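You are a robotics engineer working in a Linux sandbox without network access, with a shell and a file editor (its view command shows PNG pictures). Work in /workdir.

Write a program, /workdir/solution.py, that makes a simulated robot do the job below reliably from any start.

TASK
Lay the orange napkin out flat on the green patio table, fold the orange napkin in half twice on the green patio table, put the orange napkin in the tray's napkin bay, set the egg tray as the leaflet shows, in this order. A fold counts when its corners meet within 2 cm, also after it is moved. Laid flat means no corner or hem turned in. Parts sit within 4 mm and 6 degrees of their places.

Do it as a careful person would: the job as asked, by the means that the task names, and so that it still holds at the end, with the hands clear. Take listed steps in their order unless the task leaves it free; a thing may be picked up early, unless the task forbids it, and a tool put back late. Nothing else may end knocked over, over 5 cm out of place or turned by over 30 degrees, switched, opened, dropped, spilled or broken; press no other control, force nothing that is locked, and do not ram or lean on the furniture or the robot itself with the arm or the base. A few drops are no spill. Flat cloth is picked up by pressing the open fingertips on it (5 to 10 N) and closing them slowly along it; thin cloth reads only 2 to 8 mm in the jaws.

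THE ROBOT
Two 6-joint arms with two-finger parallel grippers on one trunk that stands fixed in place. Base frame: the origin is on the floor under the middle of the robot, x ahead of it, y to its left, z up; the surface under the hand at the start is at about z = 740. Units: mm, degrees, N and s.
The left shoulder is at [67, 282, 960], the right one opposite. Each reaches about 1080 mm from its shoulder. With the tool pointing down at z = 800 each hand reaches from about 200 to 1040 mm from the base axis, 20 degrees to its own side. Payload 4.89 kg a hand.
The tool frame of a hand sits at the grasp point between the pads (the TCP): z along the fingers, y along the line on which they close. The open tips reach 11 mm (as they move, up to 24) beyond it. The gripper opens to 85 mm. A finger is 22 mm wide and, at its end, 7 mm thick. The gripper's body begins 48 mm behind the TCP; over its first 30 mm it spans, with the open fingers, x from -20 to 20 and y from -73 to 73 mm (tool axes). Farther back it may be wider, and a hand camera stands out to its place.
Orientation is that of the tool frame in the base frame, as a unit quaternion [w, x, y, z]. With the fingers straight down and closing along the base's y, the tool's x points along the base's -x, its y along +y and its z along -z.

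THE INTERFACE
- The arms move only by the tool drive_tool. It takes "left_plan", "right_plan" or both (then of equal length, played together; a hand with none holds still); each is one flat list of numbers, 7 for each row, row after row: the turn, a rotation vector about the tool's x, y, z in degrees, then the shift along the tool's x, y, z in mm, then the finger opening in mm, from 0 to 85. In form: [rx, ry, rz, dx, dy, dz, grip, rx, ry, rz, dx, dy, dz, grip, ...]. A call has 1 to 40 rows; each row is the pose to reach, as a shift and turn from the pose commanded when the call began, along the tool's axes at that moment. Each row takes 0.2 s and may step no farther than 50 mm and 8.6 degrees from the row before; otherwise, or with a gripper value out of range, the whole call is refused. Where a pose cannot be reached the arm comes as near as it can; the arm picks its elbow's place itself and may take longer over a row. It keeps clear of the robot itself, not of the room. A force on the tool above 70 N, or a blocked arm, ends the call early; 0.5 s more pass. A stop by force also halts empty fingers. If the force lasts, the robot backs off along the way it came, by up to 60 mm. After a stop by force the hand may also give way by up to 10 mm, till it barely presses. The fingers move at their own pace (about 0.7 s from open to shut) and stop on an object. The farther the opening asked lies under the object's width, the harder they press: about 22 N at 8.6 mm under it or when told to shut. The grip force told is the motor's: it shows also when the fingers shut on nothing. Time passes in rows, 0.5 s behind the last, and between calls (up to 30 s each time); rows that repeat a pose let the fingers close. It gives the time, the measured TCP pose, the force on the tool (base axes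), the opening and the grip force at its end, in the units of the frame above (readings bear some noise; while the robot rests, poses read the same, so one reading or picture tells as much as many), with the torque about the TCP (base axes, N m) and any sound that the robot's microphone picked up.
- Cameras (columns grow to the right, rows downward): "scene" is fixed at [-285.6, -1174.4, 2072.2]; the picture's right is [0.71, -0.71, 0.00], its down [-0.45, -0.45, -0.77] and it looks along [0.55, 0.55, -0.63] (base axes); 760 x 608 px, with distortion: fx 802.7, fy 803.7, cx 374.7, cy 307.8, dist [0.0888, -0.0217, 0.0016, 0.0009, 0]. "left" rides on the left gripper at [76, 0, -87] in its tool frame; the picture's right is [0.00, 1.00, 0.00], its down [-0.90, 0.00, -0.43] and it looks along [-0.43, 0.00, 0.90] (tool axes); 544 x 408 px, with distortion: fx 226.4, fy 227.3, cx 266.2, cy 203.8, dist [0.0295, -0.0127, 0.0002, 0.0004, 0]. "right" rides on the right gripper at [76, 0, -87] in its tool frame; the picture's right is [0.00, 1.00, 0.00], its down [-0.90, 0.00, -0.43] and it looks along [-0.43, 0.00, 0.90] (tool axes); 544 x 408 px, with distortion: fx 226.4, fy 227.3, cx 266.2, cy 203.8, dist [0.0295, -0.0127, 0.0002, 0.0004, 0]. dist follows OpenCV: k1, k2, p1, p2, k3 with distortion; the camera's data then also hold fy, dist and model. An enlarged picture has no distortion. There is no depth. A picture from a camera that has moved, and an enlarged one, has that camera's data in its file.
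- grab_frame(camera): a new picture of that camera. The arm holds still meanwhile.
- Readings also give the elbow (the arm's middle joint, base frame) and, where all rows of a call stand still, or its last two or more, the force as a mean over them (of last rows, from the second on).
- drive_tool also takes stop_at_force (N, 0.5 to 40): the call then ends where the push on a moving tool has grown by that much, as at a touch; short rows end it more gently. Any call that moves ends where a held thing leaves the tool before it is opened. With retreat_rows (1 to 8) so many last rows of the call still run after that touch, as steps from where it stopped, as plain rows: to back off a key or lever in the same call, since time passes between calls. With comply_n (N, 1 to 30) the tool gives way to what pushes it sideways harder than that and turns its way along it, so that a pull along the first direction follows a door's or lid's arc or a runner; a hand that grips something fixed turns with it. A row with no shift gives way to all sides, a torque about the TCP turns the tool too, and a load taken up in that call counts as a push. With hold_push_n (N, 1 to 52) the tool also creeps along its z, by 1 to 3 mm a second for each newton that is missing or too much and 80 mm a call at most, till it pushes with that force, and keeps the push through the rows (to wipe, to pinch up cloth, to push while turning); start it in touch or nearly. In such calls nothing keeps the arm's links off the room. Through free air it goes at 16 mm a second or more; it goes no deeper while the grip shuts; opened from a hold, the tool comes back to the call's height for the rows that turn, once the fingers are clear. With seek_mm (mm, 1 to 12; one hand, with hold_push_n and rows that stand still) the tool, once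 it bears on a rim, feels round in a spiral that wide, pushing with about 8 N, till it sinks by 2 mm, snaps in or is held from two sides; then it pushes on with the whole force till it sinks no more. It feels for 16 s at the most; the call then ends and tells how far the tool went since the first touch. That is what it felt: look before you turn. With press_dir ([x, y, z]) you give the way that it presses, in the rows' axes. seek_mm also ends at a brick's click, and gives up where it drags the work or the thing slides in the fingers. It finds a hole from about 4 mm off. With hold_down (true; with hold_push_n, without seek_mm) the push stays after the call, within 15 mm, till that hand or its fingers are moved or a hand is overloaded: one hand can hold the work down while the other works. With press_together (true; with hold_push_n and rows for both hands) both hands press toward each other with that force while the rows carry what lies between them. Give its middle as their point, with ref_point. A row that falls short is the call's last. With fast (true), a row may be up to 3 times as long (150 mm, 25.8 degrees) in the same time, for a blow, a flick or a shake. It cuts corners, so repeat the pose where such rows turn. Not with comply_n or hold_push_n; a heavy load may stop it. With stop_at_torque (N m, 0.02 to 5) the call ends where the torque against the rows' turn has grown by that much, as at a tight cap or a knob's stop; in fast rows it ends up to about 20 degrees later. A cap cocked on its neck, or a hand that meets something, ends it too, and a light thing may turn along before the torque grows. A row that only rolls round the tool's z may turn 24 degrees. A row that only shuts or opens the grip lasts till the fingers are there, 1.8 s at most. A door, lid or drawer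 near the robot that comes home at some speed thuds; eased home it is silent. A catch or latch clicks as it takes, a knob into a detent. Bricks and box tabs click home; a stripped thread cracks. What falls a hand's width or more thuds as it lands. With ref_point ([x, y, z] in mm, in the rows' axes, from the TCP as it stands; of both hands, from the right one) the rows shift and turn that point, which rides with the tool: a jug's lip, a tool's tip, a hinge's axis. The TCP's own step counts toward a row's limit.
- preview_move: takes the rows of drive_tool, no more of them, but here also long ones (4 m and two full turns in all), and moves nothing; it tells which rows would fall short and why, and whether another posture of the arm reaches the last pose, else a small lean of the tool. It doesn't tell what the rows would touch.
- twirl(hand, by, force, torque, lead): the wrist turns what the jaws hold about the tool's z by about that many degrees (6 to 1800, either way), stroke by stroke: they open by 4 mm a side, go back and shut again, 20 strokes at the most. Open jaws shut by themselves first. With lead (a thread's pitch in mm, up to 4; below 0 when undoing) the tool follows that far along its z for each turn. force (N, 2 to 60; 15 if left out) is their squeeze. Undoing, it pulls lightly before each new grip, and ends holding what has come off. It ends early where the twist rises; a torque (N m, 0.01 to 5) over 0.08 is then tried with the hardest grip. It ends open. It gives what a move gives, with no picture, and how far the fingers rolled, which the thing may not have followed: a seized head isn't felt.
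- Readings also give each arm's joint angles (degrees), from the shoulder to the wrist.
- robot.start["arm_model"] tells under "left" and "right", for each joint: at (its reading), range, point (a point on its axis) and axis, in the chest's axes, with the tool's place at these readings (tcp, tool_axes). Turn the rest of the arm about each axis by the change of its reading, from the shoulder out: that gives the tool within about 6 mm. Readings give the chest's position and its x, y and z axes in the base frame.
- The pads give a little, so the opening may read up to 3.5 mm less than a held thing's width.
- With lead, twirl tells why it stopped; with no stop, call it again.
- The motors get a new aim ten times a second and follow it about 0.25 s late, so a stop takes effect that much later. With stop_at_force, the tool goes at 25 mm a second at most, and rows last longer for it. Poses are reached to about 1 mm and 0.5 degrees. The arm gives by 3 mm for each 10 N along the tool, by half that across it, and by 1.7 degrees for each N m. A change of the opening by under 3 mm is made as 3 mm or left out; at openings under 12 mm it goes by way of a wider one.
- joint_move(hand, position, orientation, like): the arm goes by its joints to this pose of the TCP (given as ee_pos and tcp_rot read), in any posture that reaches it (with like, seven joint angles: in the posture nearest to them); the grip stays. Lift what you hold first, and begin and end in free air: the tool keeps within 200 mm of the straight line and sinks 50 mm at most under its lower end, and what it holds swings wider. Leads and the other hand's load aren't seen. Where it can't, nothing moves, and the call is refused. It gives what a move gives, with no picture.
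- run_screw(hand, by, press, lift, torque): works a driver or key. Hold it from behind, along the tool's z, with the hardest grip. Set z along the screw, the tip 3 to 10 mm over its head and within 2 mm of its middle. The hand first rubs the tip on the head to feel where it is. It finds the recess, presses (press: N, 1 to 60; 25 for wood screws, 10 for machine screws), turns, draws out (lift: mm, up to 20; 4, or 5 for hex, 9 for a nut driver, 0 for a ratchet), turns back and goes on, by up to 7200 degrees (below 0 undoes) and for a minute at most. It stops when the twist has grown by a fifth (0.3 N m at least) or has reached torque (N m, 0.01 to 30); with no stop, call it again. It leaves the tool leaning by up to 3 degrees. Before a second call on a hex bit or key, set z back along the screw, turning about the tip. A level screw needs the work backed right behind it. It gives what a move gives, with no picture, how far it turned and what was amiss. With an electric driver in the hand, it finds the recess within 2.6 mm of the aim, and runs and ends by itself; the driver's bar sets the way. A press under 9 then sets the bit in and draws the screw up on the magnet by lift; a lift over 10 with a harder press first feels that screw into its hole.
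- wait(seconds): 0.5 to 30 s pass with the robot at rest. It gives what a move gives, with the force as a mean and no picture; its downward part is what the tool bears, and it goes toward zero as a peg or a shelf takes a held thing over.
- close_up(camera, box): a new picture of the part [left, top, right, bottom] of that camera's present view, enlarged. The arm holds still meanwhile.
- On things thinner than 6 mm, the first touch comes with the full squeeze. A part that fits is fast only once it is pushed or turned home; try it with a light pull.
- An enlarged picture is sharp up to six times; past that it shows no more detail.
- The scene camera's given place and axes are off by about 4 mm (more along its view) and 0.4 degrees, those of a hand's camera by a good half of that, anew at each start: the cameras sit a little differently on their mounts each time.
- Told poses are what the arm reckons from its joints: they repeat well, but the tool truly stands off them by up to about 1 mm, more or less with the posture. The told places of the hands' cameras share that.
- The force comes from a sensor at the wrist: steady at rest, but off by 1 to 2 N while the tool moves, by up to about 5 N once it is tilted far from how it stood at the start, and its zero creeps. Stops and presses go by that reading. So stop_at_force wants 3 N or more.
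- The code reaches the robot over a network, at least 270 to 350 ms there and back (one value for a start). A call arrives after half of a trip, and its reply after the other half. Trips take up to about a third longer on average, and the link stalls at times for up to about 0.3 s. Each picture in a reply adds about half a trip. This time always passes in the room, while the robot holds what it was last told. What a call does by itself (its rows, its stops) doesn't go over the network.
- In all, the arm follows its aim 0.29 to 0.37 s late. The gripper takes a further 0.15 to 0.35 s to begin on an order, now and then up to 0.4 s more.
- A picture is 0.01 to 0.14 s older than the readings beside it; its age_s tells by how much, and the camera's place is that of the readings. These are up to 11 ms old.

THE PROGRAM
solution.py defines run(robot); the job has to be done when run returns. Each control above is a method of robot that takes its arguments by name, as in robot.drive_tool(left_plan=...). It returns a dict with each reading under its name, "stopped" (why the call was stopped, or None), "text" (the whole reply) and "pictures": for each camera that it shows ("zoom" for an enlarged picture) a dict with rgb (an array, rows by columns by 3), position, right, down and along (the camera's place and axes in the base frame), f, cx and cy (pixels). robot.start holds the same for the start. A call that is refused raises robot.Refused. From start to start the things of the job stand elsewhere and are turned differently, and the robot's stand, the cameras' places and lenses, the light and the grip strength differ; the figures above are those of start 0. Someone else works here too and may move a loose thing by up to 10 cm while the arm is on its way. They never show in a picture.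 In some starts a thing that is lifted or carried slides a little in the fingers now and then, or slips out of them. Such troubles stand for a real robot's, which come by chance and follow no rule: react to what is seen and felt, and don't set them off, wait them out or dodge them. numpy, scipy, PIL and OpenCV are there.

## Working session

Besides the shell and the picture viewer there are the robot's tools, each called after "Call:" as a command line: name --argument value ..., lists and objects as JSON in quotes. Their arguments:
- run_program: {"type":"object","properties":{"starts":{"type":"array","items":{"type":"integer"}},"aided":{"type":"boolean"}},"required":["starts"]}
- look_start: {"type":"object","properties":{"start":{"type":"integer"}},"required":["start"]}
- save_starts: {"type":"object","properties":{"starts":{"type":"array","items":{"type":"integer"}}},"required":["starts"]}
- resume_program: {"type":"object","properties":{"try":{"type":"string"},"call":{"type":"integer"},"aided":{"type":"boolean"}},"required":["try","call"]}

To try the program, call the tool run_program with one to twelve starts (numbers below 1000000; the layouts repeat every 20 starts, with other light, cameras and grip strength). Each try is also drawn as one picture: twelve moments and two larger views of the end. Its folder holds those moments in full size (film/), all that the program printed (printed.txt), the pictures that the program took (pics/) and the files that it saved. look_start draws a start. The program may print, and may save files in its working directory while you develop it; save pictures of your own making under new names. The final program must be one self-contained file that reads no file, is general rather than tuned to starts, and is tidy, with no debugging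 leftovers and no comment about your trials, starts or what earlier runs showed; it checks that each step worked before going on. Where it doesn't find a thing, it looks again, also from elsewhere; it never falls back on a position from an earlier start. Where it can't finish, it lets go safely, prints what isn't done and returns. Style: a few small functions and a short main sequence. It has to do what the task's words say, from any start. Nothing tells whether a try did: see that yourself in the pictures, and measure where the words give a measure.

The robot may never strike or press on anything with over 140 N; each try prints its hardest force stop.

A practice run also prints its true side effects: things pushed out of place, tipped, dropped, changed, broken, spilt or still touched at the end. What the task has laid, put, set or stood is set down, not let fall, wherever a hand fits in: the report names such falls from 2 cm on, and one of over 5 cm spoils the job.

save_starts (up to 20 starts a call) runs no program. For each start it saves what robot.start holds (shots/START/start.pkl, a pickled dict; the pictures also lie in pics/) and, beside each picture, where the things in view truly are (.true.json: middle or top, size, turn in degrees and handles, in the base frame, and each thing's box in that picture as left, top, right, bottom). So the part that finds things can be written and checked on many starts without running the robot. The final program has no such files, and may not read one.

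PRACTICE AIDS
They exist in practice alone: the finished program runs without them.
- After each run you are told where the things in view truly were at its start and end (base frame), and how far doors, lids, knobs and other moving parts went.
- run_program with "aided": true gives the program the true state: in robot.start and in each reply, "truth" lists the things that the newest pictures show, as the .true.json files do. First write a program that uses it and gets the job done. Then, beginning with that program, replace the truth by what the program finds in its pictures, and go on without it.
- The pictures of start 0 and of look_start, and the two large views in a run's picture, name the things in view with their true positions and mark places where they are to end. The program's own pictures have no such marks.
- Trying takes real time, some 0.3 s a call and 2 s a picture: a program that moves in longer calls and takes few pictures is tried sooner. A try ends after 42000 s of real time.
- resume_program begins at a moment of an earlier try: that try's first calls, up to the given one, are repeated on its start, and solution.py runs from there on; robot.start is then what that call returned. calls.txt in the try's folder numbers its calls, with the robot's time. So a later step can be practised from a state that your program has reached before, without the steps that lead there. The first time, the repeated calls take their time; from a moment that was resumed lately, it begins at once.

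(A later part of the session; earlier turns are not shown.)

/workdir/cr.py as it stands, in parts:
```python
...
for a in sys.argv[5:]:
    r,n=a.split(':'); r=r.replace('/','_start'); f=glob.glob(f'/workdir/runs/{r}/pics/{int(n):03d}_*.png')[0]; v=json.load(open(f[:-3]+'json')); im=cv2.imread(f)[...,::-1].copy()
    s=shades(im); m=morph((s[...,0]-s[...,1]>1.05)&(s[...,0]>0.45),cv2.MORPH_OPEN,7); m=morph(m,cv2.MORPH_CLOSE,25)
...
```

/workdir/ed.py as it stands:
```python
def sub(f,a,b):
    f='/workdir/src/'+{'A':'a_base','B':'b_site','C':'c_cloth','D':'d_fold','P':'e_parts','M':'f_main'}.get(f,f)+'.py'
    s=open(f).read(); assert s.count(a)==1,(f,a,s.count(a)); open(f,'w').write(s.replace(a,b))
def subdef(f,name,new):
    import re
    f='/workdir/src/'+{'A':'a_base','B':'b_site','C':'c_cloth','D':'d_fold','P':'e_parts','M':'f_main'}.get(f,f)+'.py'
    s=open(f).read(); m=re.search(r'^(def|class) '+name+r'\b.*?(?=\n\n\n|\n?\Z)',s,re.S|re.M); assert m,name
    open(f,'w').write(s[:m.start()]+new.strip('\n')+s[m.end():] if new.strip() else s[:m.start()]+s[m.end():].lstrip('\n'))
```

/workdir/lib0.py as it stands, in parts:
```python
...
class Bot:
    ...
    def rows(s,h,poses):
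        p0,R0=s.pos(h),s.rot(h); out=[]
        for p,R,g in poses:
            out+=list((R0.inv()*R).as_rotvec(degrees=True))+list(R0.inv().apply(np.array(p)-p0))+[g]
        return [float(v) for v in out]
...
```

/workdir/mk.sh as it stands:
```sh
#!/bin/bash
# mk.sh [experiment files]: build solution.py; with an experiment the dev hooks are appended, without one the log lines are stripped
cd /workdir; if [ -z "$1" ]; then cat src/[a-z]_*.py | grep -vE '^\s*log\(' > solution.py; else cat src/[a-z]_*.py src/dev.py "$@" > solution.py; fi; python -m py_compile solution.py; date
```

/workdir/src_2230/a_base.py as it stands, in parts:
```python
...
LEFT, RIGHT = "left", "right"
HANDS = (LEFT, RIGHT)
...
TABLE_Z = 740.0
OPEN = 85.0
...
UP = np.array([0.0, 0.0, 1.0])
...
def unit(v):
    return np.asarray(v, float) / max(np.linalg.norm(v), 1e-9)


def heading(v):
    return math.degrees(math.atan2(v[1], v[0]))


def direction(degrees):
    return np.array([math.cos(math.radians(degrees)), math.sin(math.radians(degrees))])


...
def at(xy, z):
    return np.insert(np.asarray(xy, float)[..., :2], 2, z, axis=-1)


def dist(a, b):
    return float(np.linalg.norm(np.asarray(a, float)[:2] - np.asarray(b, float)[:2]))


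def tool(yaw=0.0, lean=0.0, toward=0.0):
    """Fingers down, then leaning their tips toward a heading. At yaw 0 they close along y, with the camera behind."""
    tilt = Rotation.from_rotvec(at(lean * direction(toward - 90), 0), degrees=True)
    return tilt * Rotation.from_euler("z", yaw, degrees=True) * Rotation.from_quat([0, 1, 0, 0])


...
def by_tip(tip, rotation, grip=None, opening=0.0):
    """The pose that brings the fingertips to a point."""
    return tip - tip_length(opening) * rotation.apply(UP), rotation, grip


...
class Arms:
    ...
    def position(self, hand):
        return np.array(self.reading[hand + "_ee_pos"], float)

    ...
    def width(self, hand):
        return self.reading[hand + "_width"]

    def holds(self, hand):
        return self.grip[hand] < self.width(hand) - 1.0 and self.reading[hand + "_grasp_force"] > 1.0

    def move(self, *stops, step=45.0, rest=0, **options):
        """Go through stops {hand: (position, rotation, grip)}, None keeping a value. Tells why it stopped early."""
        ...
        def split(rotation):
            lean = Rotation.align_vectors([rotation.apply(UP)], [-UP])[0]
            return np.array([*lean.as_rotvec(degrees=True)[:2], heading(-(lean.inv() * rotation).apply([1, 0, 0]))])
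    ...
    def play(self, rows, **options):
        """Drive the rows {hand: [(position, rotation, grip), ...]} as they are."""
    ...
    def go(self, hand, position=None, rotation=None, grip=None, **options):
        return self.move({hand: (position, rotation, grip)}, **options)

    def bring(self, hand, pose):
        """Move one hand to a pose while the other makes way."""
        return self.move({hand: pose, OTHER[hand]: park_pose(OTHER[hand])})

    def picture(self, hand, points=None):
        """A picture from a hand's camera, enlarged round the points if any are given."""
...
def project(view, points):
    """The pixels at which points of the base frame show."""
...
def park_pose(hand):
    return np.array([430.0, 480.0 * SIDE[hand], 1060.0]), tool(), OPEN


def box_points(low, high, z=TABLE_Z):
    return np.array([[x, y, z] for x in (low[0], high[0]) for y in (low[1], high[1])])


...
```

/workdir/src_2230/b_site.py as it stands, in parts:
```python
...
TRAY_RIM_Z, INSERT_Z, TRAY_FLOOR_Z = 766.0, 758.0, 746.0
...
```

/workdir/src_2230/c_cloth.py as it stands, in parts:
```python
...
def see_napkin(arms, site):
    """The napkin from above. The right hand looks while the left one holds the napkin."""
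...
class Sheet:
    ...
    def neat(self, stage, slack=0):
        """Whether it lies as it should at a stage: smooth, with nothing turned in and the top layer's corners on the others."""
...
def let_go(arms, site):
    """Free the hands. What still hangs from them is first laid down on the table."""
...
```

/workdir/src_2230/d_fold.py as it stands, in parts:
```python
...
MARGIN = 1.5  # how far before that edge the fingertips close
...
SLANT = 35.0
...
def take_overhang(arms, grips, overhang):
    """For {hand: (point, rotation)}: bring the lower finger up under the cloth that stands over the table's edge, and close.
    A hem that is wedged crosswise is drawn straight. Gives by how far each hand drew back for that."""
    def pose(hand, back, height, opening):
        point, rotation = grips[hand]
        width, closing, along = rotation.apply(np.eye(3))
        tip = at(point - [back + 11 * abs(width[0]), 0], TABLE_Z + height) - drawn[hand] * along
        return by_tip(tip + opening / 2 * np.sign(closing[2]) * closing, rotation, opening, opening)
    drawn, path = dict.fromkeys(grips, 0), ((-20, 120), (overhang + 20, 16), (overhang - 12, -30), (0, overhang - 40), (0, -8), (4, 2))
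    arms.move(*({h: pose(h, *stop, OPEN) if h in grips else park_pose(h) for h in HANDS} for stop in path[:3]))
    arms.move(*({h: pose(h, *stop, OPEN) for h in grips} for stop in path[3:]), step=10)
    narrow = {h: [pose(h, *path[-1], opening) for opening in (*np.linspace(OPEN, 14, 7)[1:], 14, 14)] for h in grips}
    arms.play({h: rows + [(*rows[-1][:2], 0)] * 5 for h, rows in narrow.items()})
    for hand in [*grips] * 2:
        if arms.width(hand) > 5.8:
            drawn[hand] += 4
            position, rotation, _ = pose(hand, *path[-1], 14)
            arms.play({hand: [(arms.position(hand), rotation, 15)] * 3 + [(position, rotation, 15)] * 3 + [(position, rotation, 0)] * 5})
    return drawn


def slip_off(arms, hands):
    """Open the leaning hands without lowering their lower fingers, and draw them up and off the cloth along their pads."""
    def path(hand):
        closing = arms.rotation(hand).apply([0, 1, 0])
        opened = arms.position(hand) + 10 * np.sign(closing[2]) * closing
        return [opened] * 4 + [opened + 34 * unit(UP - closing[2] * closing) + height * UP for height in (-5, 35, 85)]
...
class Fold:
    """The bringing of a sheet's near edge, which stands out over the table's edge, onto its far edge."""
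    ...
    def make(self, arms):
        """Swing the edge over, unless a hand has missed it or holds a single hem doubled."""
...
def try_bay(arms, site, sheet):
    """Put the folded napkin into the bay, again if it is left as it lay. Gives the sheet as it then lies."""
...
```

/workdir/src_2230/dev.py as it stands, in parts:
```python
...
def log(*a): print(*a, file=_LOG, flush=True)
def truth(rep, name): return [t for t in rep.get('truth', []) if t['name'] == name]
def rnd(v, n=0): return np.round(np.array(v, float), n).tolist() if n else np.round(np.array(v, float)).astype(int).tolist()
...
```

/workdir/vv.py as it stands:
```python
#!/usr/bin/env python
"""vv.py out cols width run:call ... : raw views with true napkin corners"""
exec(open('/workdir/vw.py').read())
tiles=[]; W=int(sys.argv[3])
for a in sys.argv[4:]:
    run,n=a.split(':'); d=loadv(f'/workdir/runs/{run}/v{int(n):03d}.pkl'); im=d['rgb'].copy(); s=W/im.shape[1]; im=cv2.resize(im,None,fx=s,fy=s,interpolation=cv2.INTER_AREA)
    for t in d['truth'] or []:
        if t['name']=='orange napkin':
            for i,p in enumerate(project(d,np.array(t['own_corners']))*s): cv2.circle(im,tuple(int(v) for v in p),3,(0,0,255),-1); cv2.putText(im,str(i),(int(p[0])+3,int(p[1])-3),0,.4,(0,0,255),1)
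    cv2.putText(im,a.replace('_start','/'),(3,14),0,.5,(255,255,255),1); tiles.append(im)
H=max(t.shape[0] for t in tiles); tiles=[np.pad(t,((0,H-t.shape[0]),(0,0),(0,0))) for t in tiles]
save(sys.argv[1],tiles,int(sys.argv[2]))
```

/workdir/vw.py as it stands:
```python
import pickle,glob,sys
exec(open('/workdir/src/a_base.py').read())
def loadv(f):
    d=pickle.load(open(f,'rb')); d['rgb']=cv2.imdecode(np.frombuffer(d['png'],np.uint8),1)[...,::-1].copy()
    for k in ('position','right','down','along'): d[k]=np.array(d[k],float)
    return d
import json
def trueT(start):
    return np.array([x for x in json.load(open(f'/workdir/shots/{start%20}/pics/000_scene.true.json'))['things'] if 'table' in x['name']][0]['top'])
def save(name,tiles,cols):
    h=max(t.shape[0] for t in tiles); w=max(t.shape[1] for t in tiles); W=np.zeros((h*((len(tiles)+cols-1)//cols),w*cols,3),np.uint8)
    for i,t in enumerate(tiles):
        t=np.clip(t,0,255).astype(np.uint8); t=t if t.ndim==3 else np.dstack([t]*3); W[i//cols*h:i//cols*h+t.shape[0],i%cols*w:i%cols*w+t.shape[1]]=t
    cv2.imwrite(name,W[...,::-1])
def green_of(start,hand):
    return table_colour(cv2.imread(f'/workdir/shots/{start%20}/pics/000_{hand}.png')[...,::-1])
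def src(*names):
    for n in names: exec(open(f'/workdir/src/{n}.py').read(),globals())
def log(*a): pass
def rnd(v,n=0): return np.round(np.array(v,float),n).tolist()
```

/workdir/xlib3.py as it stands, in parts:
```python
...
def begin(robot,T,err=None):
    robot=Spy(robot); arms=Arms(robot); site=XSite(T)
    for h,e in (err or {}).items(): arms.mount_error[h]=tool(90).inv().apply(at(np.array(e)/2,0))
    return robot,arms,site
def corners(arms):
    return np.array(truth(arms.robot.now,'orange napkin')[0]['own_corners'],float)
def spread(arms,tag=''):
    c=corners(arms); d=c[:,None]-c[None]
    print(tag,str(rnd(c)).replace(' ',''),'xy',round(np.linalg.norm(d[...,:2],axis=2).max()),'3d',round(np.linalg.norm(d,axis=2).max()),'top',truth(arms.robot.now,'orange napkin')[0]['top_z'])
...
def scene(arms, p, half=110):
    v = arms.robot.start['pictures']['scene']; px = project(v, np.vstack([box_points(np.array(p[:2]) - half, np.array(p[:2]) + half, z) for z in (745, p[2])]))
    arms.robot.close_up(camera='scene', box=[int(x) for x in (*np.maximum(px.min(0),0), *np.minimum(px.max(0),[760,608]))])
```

View /workdir/v/a.png

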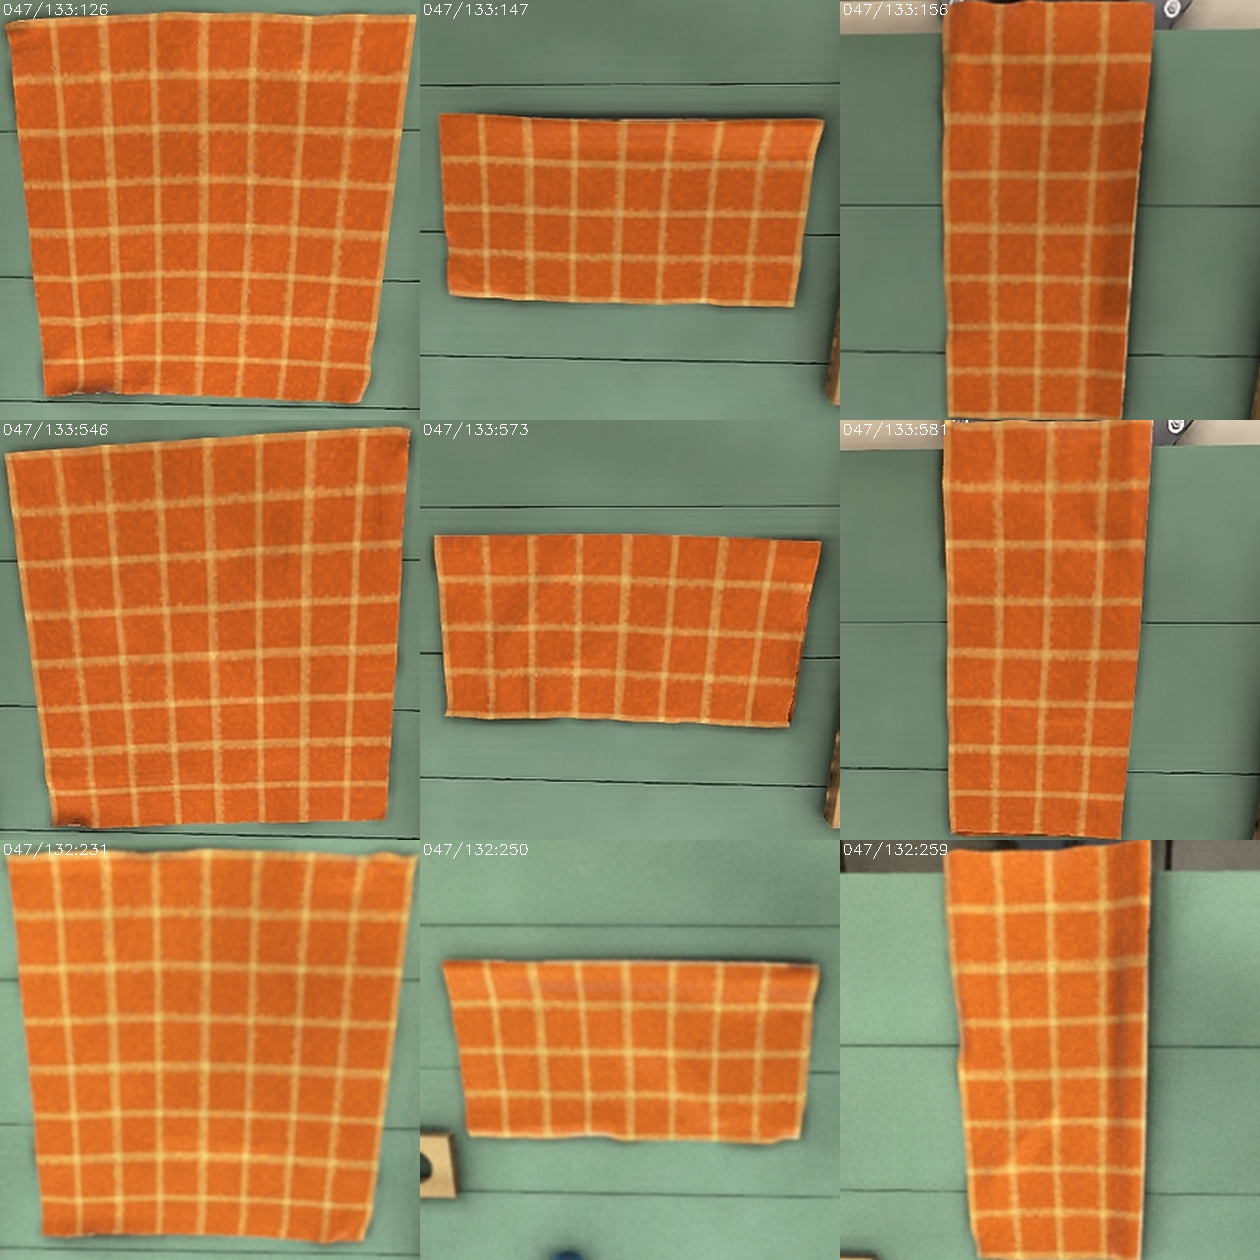

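```bash
cd /workdir && cat > cn.py <<'EOF'
#!/usr/bin/env python
"""cn.py RUNDIR pic...: call number of a zoom picture"""
import sys,glob,os
d='/workdir/runs/'+sys.argv[1]; z=sorted(int(os.path.basename(f).split('_')[0]) for f in glob.glob(d+'/pics/*zoom.png')); c=[l.split() for l in open(d+'/calls.txt') if 'close_up' in l]
for p in sys.argv[2:]: print(p,c[z.index(int(p))])
EOF
chmod +x cn.py; ./cn.py 047_start133 126 147 156 168; ./cn.py 047_start136 169 188; ./cn.py 047_start141 238 257; cat x11.py; sed -n 1,40p xlib3.py | grep -n -A12 "def side_shot"
```

```text
126 ['97', '262.6', 's', 'close_up']
147 ['115', '310.9', 's', 'close_up']
156 ['123', '333.2', 's', 'close_up']
168 ['133', '365.4', 's', 'close_up']
169 ['134', '368.6', 's', 'close_up']
188 ['151', '428.4', 's', 'close_up']
238 ['196', '556.7', 's', 'close_up']
257 ['213', '617.6', 's', 'close_up']
_to = take_overhang
def take_overhang(arms, grips, o):
    spread(arms, ' before'); r = _to(arms, grips, o); spread(arms, ' gripped %s' % [(arms.width(h), r[h]) for h in grips])
    for h in grips: arms.picture(h, box_points(grips[h][0] - 35, grips[h][0] + 45, 745))
    return r
def run(robot):
    robot, arms, site = begin(robot, (680, 120))
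    feel_front(arms, site); sheet = see_napkin(arms, site); spread(arms, "flat %s" % site.front)
    sheet = try_fold(arms, site, sheet, False); print(sheet.neat(1)); spread(arms, 'fold1')
    if not sheet.measures((HALF, NAPKIN), 30): return
    sheet = try_fold(arms, site, sheet, True); print(sheet.neat(2)); spread(arms, 'fold2')
    if not sheet.measures((HALF, HALF), 30): return
    sheet = try_bay(arms, site, sheet); print(sheet.neat(3), in_bay(site, sheet)); spread(arms, 'BAY')
    arms.move({h: park_pose(h) for h in HANDS}); scene(arms, at(site.tray.bay, 770))
19:def side_shot(arms,hand,point,yaw,lean=45,d=170,half=45):
20-    lean=min(lean,60)
21-    rotation=tool(yaw,lean-25,yaw); m=arms.mount[hand]
22-    arms.bring(hand,(point-rotation.apply(m['position']+d*unit(m['along']-.25*m['down'])),rotation,OPEN))
23-    return arms.picture(hand,box_points(point[:2]-half,point[:2]+half,point[2]))
24-def hang_fold(arms,site,sheet):
25-    ax,ay=sheet.axes; near=RIGHT if sheet.middle[1]>105 else LEFT; far=OTHER[near]
26-    pn=(sheet.corners[-1,-1]+sheet.corners[-1,1])/2; pf=(sheet.corners[1,-1]+sheet.corners[1,1])/2
27-    yaw=closing_yaw(ax,90); arms.go(far,*park_pose(far))
28-    pinch(arms,{near:(pn,-ax,yaw)},2)
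29-    tn=pn+32*ax; tf=pf-17*ax
30-    def N(dy,z,lean=0): return by_tip(at(tn+dy*ay,TABLE_Z+z),leaning(yaw,45*ax-lean*ay))
31-    def F(dy,z,lean=0): return by_tip(at(tf+dy*ay,TABLE_Z+z),leaning(closing_yaw(ay,0),-lean*ay))
```

```bash
cd /workdir && sed -n 1,18p xlib3.py && cat > x12.py <<'EOF'
# fold-2 grip watched (resume 047_start133@123)
def shot(arms, hand, point, yaw, lean, d=170, half=50):
    rotation = tool(yaw, lean - 25, yaw); m = arms.mount[hand]
    arms.bring(hand, (point - rotation.apply(m['position'] + d * unit(m['along'] - .25 * m['down'])), rotation, OPEN))
    return arms.picture(hand, np.vstack([box_points(point[:2] - half, point[:2] + half, point[2] + s) for s in (-25, 25)]))
_to = take_overhang
def take_overhang(arms, grips, o):
    r = _to(arms, grips, o); spread(arms, ' gripped %s' % [(arms.width(h), r[h]) for h in grips])
    for h in grips: arms.picture(h, box_points(grips[h][0] - 35, grips[h][0] + 45, 745))
    return r
def run(robot):
    robot, arms, site = begin(robot, (730, -80)); site.front = 370.2
    sheet = see_napkin(arms, site); spread(arms, "strip")
    shot(arms, RIGHT, at(sheet.corners[-1, -1] + [15, 10], 742), 45, 70); arms.go(RIGHT, *park_pose(RIGHT))
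    fold = Fold(site, sheet, True, 0.0); log('off', fold.off)
    fold.make(arms); spread(arms, 'released %s' % [arms.width(h) for h in HANDS]); let_go(arms, site)
    sheet = see_napkin(arms, site); print(sheet.neat(2)); spread(arms, 'fold2')
EOF
./mk.sh xlib3.py x12.py
```

```text
class XSite:
    def __init__(s,T): s.front,s.lane=T[0]-355,T[1]+10; s.spread=np.array([.88*s.front+246,s.lane]); s.tray=Tray(np.array(T)+[-142,338],0,(0,0)); s.things=[]
def SNAP(arms): pass
def begin(robot,T,err=None):
    robot=Spy(robot); arms=Arms(robot); site=XSite(T)
    for h,e in (err or {}).items(): arms.mount_error[h]=tool(90).inv().apply(at(np.array(e)/2,0))
    return robot,arms,site
def corners(arms):
    return np.array(truth(arms.robot.now,'orange napkin')[0]['own_corners'],float)
def spread(arms,tag=''):
    c=corners(arms); d=c[:,None]-c[None]
    print(tag,str(rnd(c)).replace(' ',''),'xy',round(np.linalg.norm(d[...,:2],axis=2).max()),'3d',round(np.linalg.norm(d,axis=2).max()),'top',truth(arms.robot.now,'orange napkin')[0]['top_z'])
def ridge(arms,hand,xy,yaw,opening=30,push=7):
    def pose(w,z): return by_tip(at(xy,TABLE_Z+z),tool(yaw),w,w)
    arms.move({hand:pose(opening,130)},{hand:pose(opening,36)}); arms.go(hand,*pose(opening,-6),step=4,stop_at_force=3.5)
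    fl=arms.position(hand)[2]-pose(opening,0)[0][2]
    arms.play({hand:[pose(w,fl) for w in [opening]*3+[*np.linspace(opening,0,9)[1:],0]]},hold_push_n=push)
    arms.move({hand:(arms.position(hand)+.5*UP,None,None)},rest=2)
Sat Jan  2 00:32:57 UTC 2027
```

Call:
resume_program --try "047_start133" --call 123 --aided true

```text
start 133: the program ran to its end; ended at 375 s after 20 calls; force stops 0; side effects: none; picture: runs/048_start133/film.png
truly, at the start (base frame, mm): orange napkin middle [619.0, -37.0, 760.0], its own corners [[587.0, 0.0, 741.0], [530.0, -61.0, 741.0], [699.0, -73.0, 751.0], [718.0, 34.0, 751.0]], 23% lying open; green patio table top [730.0, -80.0, 740.0], turned -90.0 degrees; tray's napkin bay top [649.0, 258.0, 746.0], turned -90.0 degrees; egg cup middle [728.0, -580.0, 762.0], turned -74.0 degrees; boiled egg middle [793.0, -312.0, 768.0], turned -133.0 degrees; egg cup middle [782.0, -493.0, 762.0], turned 68.0 degrees; boiled egg middle [644.0, -397.0, 768.0], turned 132.0 degrees; salt pot middle [688.0, -221.0, 767.0], turned 74.0 degrees; pepper pot middle [509.0, -591.0, 767.0], turned 98.0 degrees; honey pot middle [551.0, -443.0, 762.0], turned -13.0 degrees; honey pot lid middle [643.0, -483.0, 756.0], turned 18.0 degrees; egg tray middle [588.0, 258.0, 753.0], turned -90.0 degrees; leaflet middle [945.0, -349.0, 873.0], turned -90.0 degrees
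truly, at the end (base frame, mm): orange napkin middle [584.0, -47.0, 745.0], its own corners [[667.0, -129.0, 743.0], [653.0, -124.0, 753.0], [566.0, -18.0, 743.0], [665.0, -117.0, 741.0]], 26% lying open; green patio table top [730.0, -80.0, 740.0], turned -90.0 degrees; tray's napkin bay top [649.0, 258.0, 746.0], turned -90.0 degrees; egg cup middle [728.0, -580.0, 762.0], turned -74.0 degrees; boiled egg middle [630.0, -568.0, 768.0], turned -103.0 degrees; egg cup middle [782.0, -493.0, 762.0], turned 68.0 degrees; boiled egg middle [644.0, -397.0, 768.0], turned 132.0 degrees; salt pot middle [476.0, -386.0, 767.0], turned 105.0 degrees; pepper pot middle [509.0, -591.0, 767.0], turned 98.0 degrees; honey pot middle [551.0, -443.0, 762.0], turned -13.0 degrees; honey pot lid middle [643.0, -483.0, 756.0], turned 18.0 degrees; divider board middle [535.0, -813.0, 776.0], turned -90.0 degrees
strip [[669,-130,743],[353,-126,736],[357,-123,733],[666,-117,741]] xy 316 3d 316 top 754.0
 gripped [(2.0, 0), (1.5, 0)] [[667,-129,743],[359,-120,748],[358,-124,734],[666,-117,741]] xy 309 3d 309 top 759.0
released [32.0, 32.5] [[667,-129,743],[653,-124,753],[566,-18,743],[665,-117,741]] xy 150 3d 150 top 773.0
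False
fold2 [[667,-129,743],[653,-124,753],[566,-18,743],[665,-117,741]] xy 150 3d 150 top 773.0
```

```bash
cd /workdir; cut -c1-250 runs/048_start133/log.txt; ls runs/048_start133/v*.pkl; rm v/a.png; ./vv.py v/a.png 3 500 $(ls runs/048_start133/v*.pkl | sed -E 's/.*v0*([0-9]+).pkl/048_start133:\1/' | tail -5 | head -4)
```

```text
#1 __init__ grab_frame [[669, -130, 743], [353, -126, 736], [357, -123, 733], [666, -117, 741]] 0.51 754.0
#2 __init__ grab_frame [[669, -130, 743], [353, -126, 736], [357, -123, 733], [666, -117, 741]] 0.51 754.0
#3 __init__ grab_frame [[669, -130, 743], [353, -126, 736], [357, -123, 733], [666, -117, 741]] 0.51 754.0
#4 bring t=336.0 r=3 L[604.1, -67.0, 1165.0] F[1.4, -0.1, 0.4] w85.2 g0.0 R[430.3, -479.5, 1059.9] F[-0.6, -0.1, 0.0] w85.2 g0.0 
#5 see_napkin close_up [[669, -130, 743], [353, -126, 736], [357, -123, 733], [666, -117, 741]] 0.51 754.0
   sheet [323, 162] area 0.509 gap 10 blunt [7, 5, 4, 3] turn 0 [[351, -126], [352, 33], [672, -129], [673, 33]]
#6 bring t=339.6 r=6 L[472.7, 354.9, 1085.4] F[0.9, -0.3, 0.9] w85.2 g0.0 R[373.0, -237.7, 896.9] F[0.2, 0.7, -0.2] w85.2 g0.0  right hand out of reach, approached as far as the arm can: row 10 (row 10: the arm would meet the robot's body; short by 2
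#7 shot close_up [[669, -130, 743], [353, -126, 736], [357, -123, 733], [666, -117, 741]] 0.51 754.0
#8 run t=342.5 r=8 R[430.8, -479.9, 1060.2] F[-0.6, -0.2, -0.6] w85.2 g0.1  [[669, -130, 743], [353, -126, 736], [357, -123, 733], [666, -117, 741]]
   fold left [349, 8] [667, 6] 20
   fold right [348, -94] [666, -97] 20
off 4.909211872946287
#9 take_overhang t=347.3 r=11 L[389.6, 11.6, 742.3] F[2.2, 0.9, 0.1] w85.2 g0.0 R[391.6, -96.8, 742.5] F[0.6, 0.6, -0.7] w85.2 g0.0  [[669, -130, 743], [353, -126, 736], [357, -123, 733], [666, -117, 741]]
#10 take_overhang t=349.2 r=14 L[392.0, 11.0, 774.8] F[2.0, 0.3, 0.0] w85.2 g0.1 R[392.1, -96.9, 774.1] F[0.8, 0.1, -0.2] w85.2 g0.1  [[669, -130, 743], [352, -124, 747], [355, -122, 744], [666, -117, 741]]
#11 take_overhang t=353.2 r=27 L[354.7, 15.6, 766.3] F[2.4, 0.0, 2.0] w2.0 g36.8 R[355.5, -99.7, 766.2] F[0.9, 0.7, 0.0] w1.5 g36.6  [[667, -129, 743], [359, -120, 748], [358, -124, 734], [666, -117, 741]]
#12 take_overhang close_up [[667, -129, 743], [359, -120, 748], [358, -124, 734], [666, -117, 741]] 0.5 759.0
#13 take_overhang close_up [[667, -129, 743], [359, -120, 748], [358, -124, 734], [666, -117, 741]] 0.5 759.0
#14 make t=360.8 r=62 L[658.8, 14.3, 775.3] F[1.9, -0.7, 0.1] w2.0 g37.0 R[657.0, -101.3, 777.0] F[-2.0, 0.7, 0.3] w1.5 g37.1  [[667, -129, 743], [642, -123, 771], [558, -23, 745], [665, -117, 741]]
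#15 slip_off t=362.5 r=68 L[651.0, 14.2, 781.3] F[1.7, -0.2, -0.5] w32.0 g0.0 R[649.6, -101.8, 782.9] F[-1.8, 0.2, 0.1] w32.5 g0.0  [[667, -129, 743], [645, -122, 767], [557, -24, 744], [665, -117, 741]]
#16 slip_off t=365.0 r=72 L[674.7, 14.1, 892.2] F[1.8, 0.1, -0.7] w32.0 g0.1 R[672.1, -101.3, 894.2] F[-2.1, 0.7, 0.2] w32.5 g0.1  [[667, -129, 743], [653, -124, 753], [566, -18, 743], [665, -117, 741]]
#17 release t=366.9 r=74 L[674.7, 14.1, 892.2] F[1.8, 0.2, -0.7] w40.0 g0.1 R[672.0, -101.3, 894.7] F[-2.4, 0.5, 0.1] w40.5 g0.0 
#18 release t=370.7 r=76 L[428.4, 479.9, 1059.4] F[0.8, -0.5, 0.6] w85.2 g0.1 R[428.0, -479.8, 1058.2] F[-0.8, -0.2, -0.1] w84.8 g0.1 
#19 bring t=374.4 r=78 L[605.3, -67.0, 1167.5] F[0.7, 0.1, 0.4] w85.2 g0.1 R[431.3, -480.3, 1059.8] F[-0.6, -0.4, -0.2] w84.8 g0.1 
#20 see_napkin close_up [[667, -129, 743], [653, -124, 753], [566, -18, 743], [665, -117, 741]] 0.26 773.0
   sheet [163, 163] area 0.26 gap 5 blunt [5, 5, 3, 2] turn -1 [[507, -127], [511, 36], [670, -128], [673, 33]]
   neat 2 dent 3 short [[16, 8]] sc [9, 17, 24, 18]
runs/048_start133/v001.pkl
runs/048_start133/v002.pkl
runs/048_start133/v003.pkl
runs/048_start133/v005.pkl
runs/048_start133/v007.pkl
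runs/048_start133/v012.pkl
runs/048_start133/v013.pkl
runs/048_start133/v020.pkl
```

View /workdir/v/a.png

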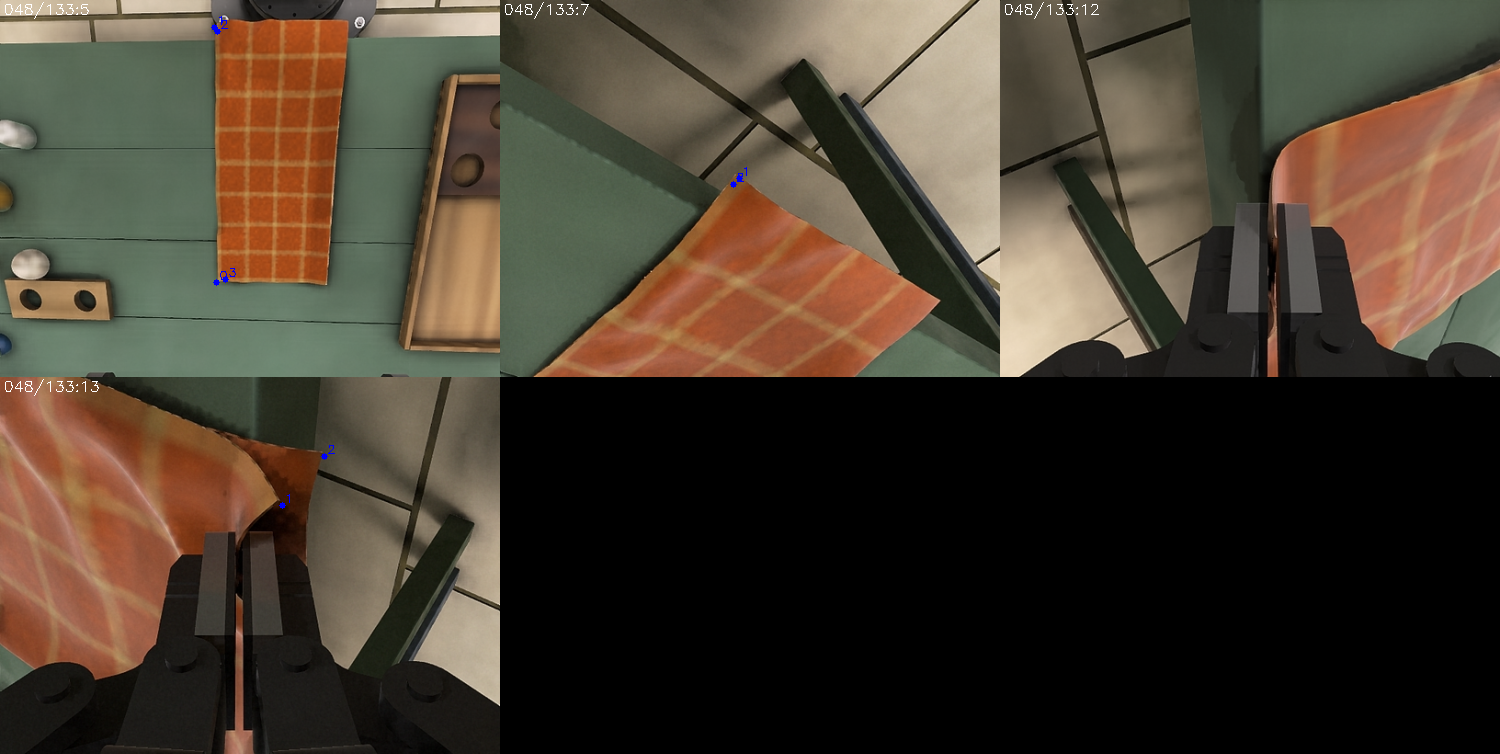

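```bash
cd /workdir && PYTHONPATH=. python - <<'EOF'
from ed import *
sub('D','''    narrow = {h: [pose(h, *path[-1], opening) for opening in (*np.linspace(OPEN, 14, 7)[1:], 14, 14)] for h in grips}
    arms.play({h: rows + [(*rows[-1][:2], 0)] * 5 for h, rows in narrow.items()})
''','''    openings = [OPEN, *np.linspace(OPEN, 14, 14), 14, 14, 14, 14]  # the fingers lag, so they get their orders two rows early
    arms.play({h: [(*pose(h, *path[-1], now)[:2], soon) for now, soon in zip(openings, openings[2:])] + [(*pose(h, *path[-1], 14)[:2], 0)] * 5
               for h in grips})
''')
EOF
cat > x13.py <<'EOF'
# ways of laying the napkin into the bay, tried while it is held
import random
WAYS = {
 'old': ((140, 245, 35), (140, 200, 35), (100, 150, 35), (52, 90, 35), (20, 45, 35), (0, 17, 35)),
 'in': ((185, 245, 35), (185, 200, 35), (135, 150, 35), (80, 90, 35), (35, 45, 35), (10, 25, 35), (0, 17, 35)),
 'd50': ((230, 255, 35), (230, 200, 35), (180, 150, 35), (120, 90, 35), (70, 50, 35), (35, 32, 35), (0, 17, 35)),
 'd90': ((280, 255, 35), (280, 195, 35), (220, 140, 35), (150, 85, 35), (90, 50, 35), (40, 34, 35), (0, 17, 35)),
 'back': ((260, 265, -20), (260, 205, -20), (195, 150, -10), (125, 90, 10), (70, 50, 30), (35, 32, 35), (0, 17, 35)),
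}
def carry_to_bay(arms, site, sheet):
    def pose(end, course, ahead, height, lean=SLANT):
        return {LEFT: by_tip(at(end + ahead * direction(course), height), tool(course - 90, lean, course))}
    corner = min(sheet.corners.values(), key=lambda point: point[0])
    course = heading(sheet.middle - corner)
    start = corner + (site.front - MARGIN - corner[0]) * direction(course)
    take_overhang(arms, {LEFT: (start, tool(course - 90, SLANT, course))}, 30)
    if arms.holds(LEFT):
        lift = [pose(start, course, ahead, TABLE_Z + height) for ahead, height in ((10, 50), (50, 130), (120, 250))]
        course = heading(site.tray.axes.sum(0))
        end = site.tray.bay - (dist(start, sheet.middle) - 5) * direction(course)
        order = [*WAYS]; random.Random(int(abs(start).sum() * 100)).shuffle(order)
        for k, name in enumerate(order * ROUNDS):
            way = WAYS[name]
            if arms.move(*lift, pose(end, course, way[0][0], TRAY_FLOOR_Z + way[0][1], way[0][2]), step=25, rest=3): break
            if k < 5: arms.robot.close_up(camera='scene', box=[int(v) for v in np.clip(np.r_[project(SCENE, arms.position(LEFT) - 110 * UP) - 70, project(SCENE, arms.position(LEFT) - 110 * UP) + 70], 0, [760, 608] * 2)]) if SHOTS else 0
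            if arms.move(*(pose(end, course, a, TRAY_FLOOR_Z + h, l) for a, h, l in way[1:]), step=16): break
            arms.picture(LEFT, box_points(site.tray.bay - 110, site.tray.bay + 110))
            t = truth(arms.robot.last_truth, 'orange napkin')[0]; c = np.array(t['own_corners'], float)
            log('   WAY', name, k, arms.robot.n, t['lies_open'], t['top_z'], round(np.linalg.norm(c[:, None] - c[None], axis=2).max()), {a: b for a, b in t.items() if a in ('middle', 'centre', 'size')}, rnd(site.tray.bay))
            lift = [pose(end, course, ahead, TRAY_FLOOR_Z + height) for ahead, height in ((10, 55), (50, 130), (120, 250))]
    slip_off(arms, [LEFT])
EOF
cat > x14.py <<'EOF'
ROUNDS, SHOTS = 1, True
_to = take_overhang
def take_overhang(arms, grips, o):
    r = _to(arms, grips, o); spread(arms, ' gripped %s' % [(arms.width(h), r[h]) for h in grips]); return r
def run(robot):
    global SCENE
    robot, arms, site = begin(robot, (730, -80)); site.front = 370.2; SCENE = robot.start['pictures']['scene']
    sheet = see_napkin(arms, site); spread(arms, "strip")
    fold = Fold(site, sheet, True, 0.0)
    fold.make(arms); let_go(arms, site)
    sheet = see_napkin(arms, site); print(sheet.neat(2)); spread(arms, 'fold2')
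    sheet = try_bay(arms, site, sheet); print(sheet.neat(3)); spread(arms, 'bay')
EOF
./mk.sh xlib3.py x13.py x14.py
```

```text
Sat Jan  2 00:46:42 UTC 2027
```

Call:
resume_program --try "047_start133" --call 123 --aided true

```text
start 133: the program ran to its end; ended at 480 s after 50 calls; force stops 0; side effects: none; picture: runs/049_start133/film.png
truly, at the start (base frame, mm): orange napkin middle [619.0, -37.0, 760.0], its own corners [[587.0, 0.0, 741.0], [530.0, -61.0, 741.0], [699.0, -73.0, 751.0], [718.0, 34.0, 751.0]], 23% lying open; green patio table top [730.0, -80.0, 740.0], turned -90.0 degrees; tray's napkin bay top [649.0, 258.0, 746.0], turned -90.0 degrees; egg cup middle [728.0, -580.0, 762.0], turned -74.0 degrees; boiled egg middle [793.0, -312.0, 768.0], turned -133.0 degrees; egg cup middle [782.0, -493.0, 762.0], turned 68.0 degrees; boiled egg middle [644.0, -397.0, 768.0], turned 132.0 degrees; salt pot middle [688.0, -221.0, 767.0], turned 74.0 degrees; pepper pot middle [509.0, -591.0, 767.0], turned 98.0 degrees; honey pot middle [551.0, -443.0, 762.0], turned -13.0 degrees; honey pot lid middle [643.0, -483.0, 756.0], turned 18.0 degrees; egg tray middle [588.0, 258.0, 753.0], turned -90.0 degrees; leaflet middle [945.0, -349.0, 873.0], turned -90.0 degrees
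truly, at the end (base frame, mm): orange napkin middle [645.0, 255.0, 750.0], its own corners [[578.0, 177.0, 753.0], [574.0, 182.0, 759.0], [572.0, 190.0, 758.0], [599.0, 195.0, 747.0]], 25% lying open; green patio table top [730.0, -80.0, 740.0], turned -90.0 degrees; tray's napkin bay top [649.0, 258.0, 746.0], turned -90.0 degrees; egg cup middle [728.0, -580.0, 762.0], turned -74.0 degrees; boiled egg middle [630.0, -568.0, 768.0], turned -103.0 degrees; egg cup middle [782.0, -493.0, 762.0], turned 68.0 degrees; boiled egg middle [644.0, -397.0, 768.0], turned 132.0 degrees; salt pot middle [476.0, -386.0, 767.0], turned 105.0 degrees; pepper pot middle [509.0, -591.0, 767.0], turned 98.0 degrees; honey pot middle [551.0, -443.0, 762.0], turned -13.0 degrees; honey pot lid middle [643.0, -483.0, 756.0], turned 18.0 degrees; egg tray middle [588.0, 258.0, 753.0], turned -90.0 degrees
strip [[669,-130,743],[353,-126,736],[357,-123,733],[666,-117,741]] xy 316 3d 316 top 754.0
 gripped [(2.0, 0), (2.0, 0)] [[666,-130,742],[354,-123,757],[357,-121,751],[666,-117,741]] xy 312 3d 312 top 762.0
True
fold2 [[666,-130,743],[661,-130,751],[652,-130,749],[666,-117,741]] xy 19 3d 21 top 760.0
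 gripped [(2.7, 0)] [[355,-56,768],[354,-51,770],[357,-45,766],[371,-61,744]] xy 21 3d 33 top 770.0
True
bay [[578,177,753],[574,182,759],[572,190,758],[599,195,747]] xy 28 3d 31 top 766.0
```

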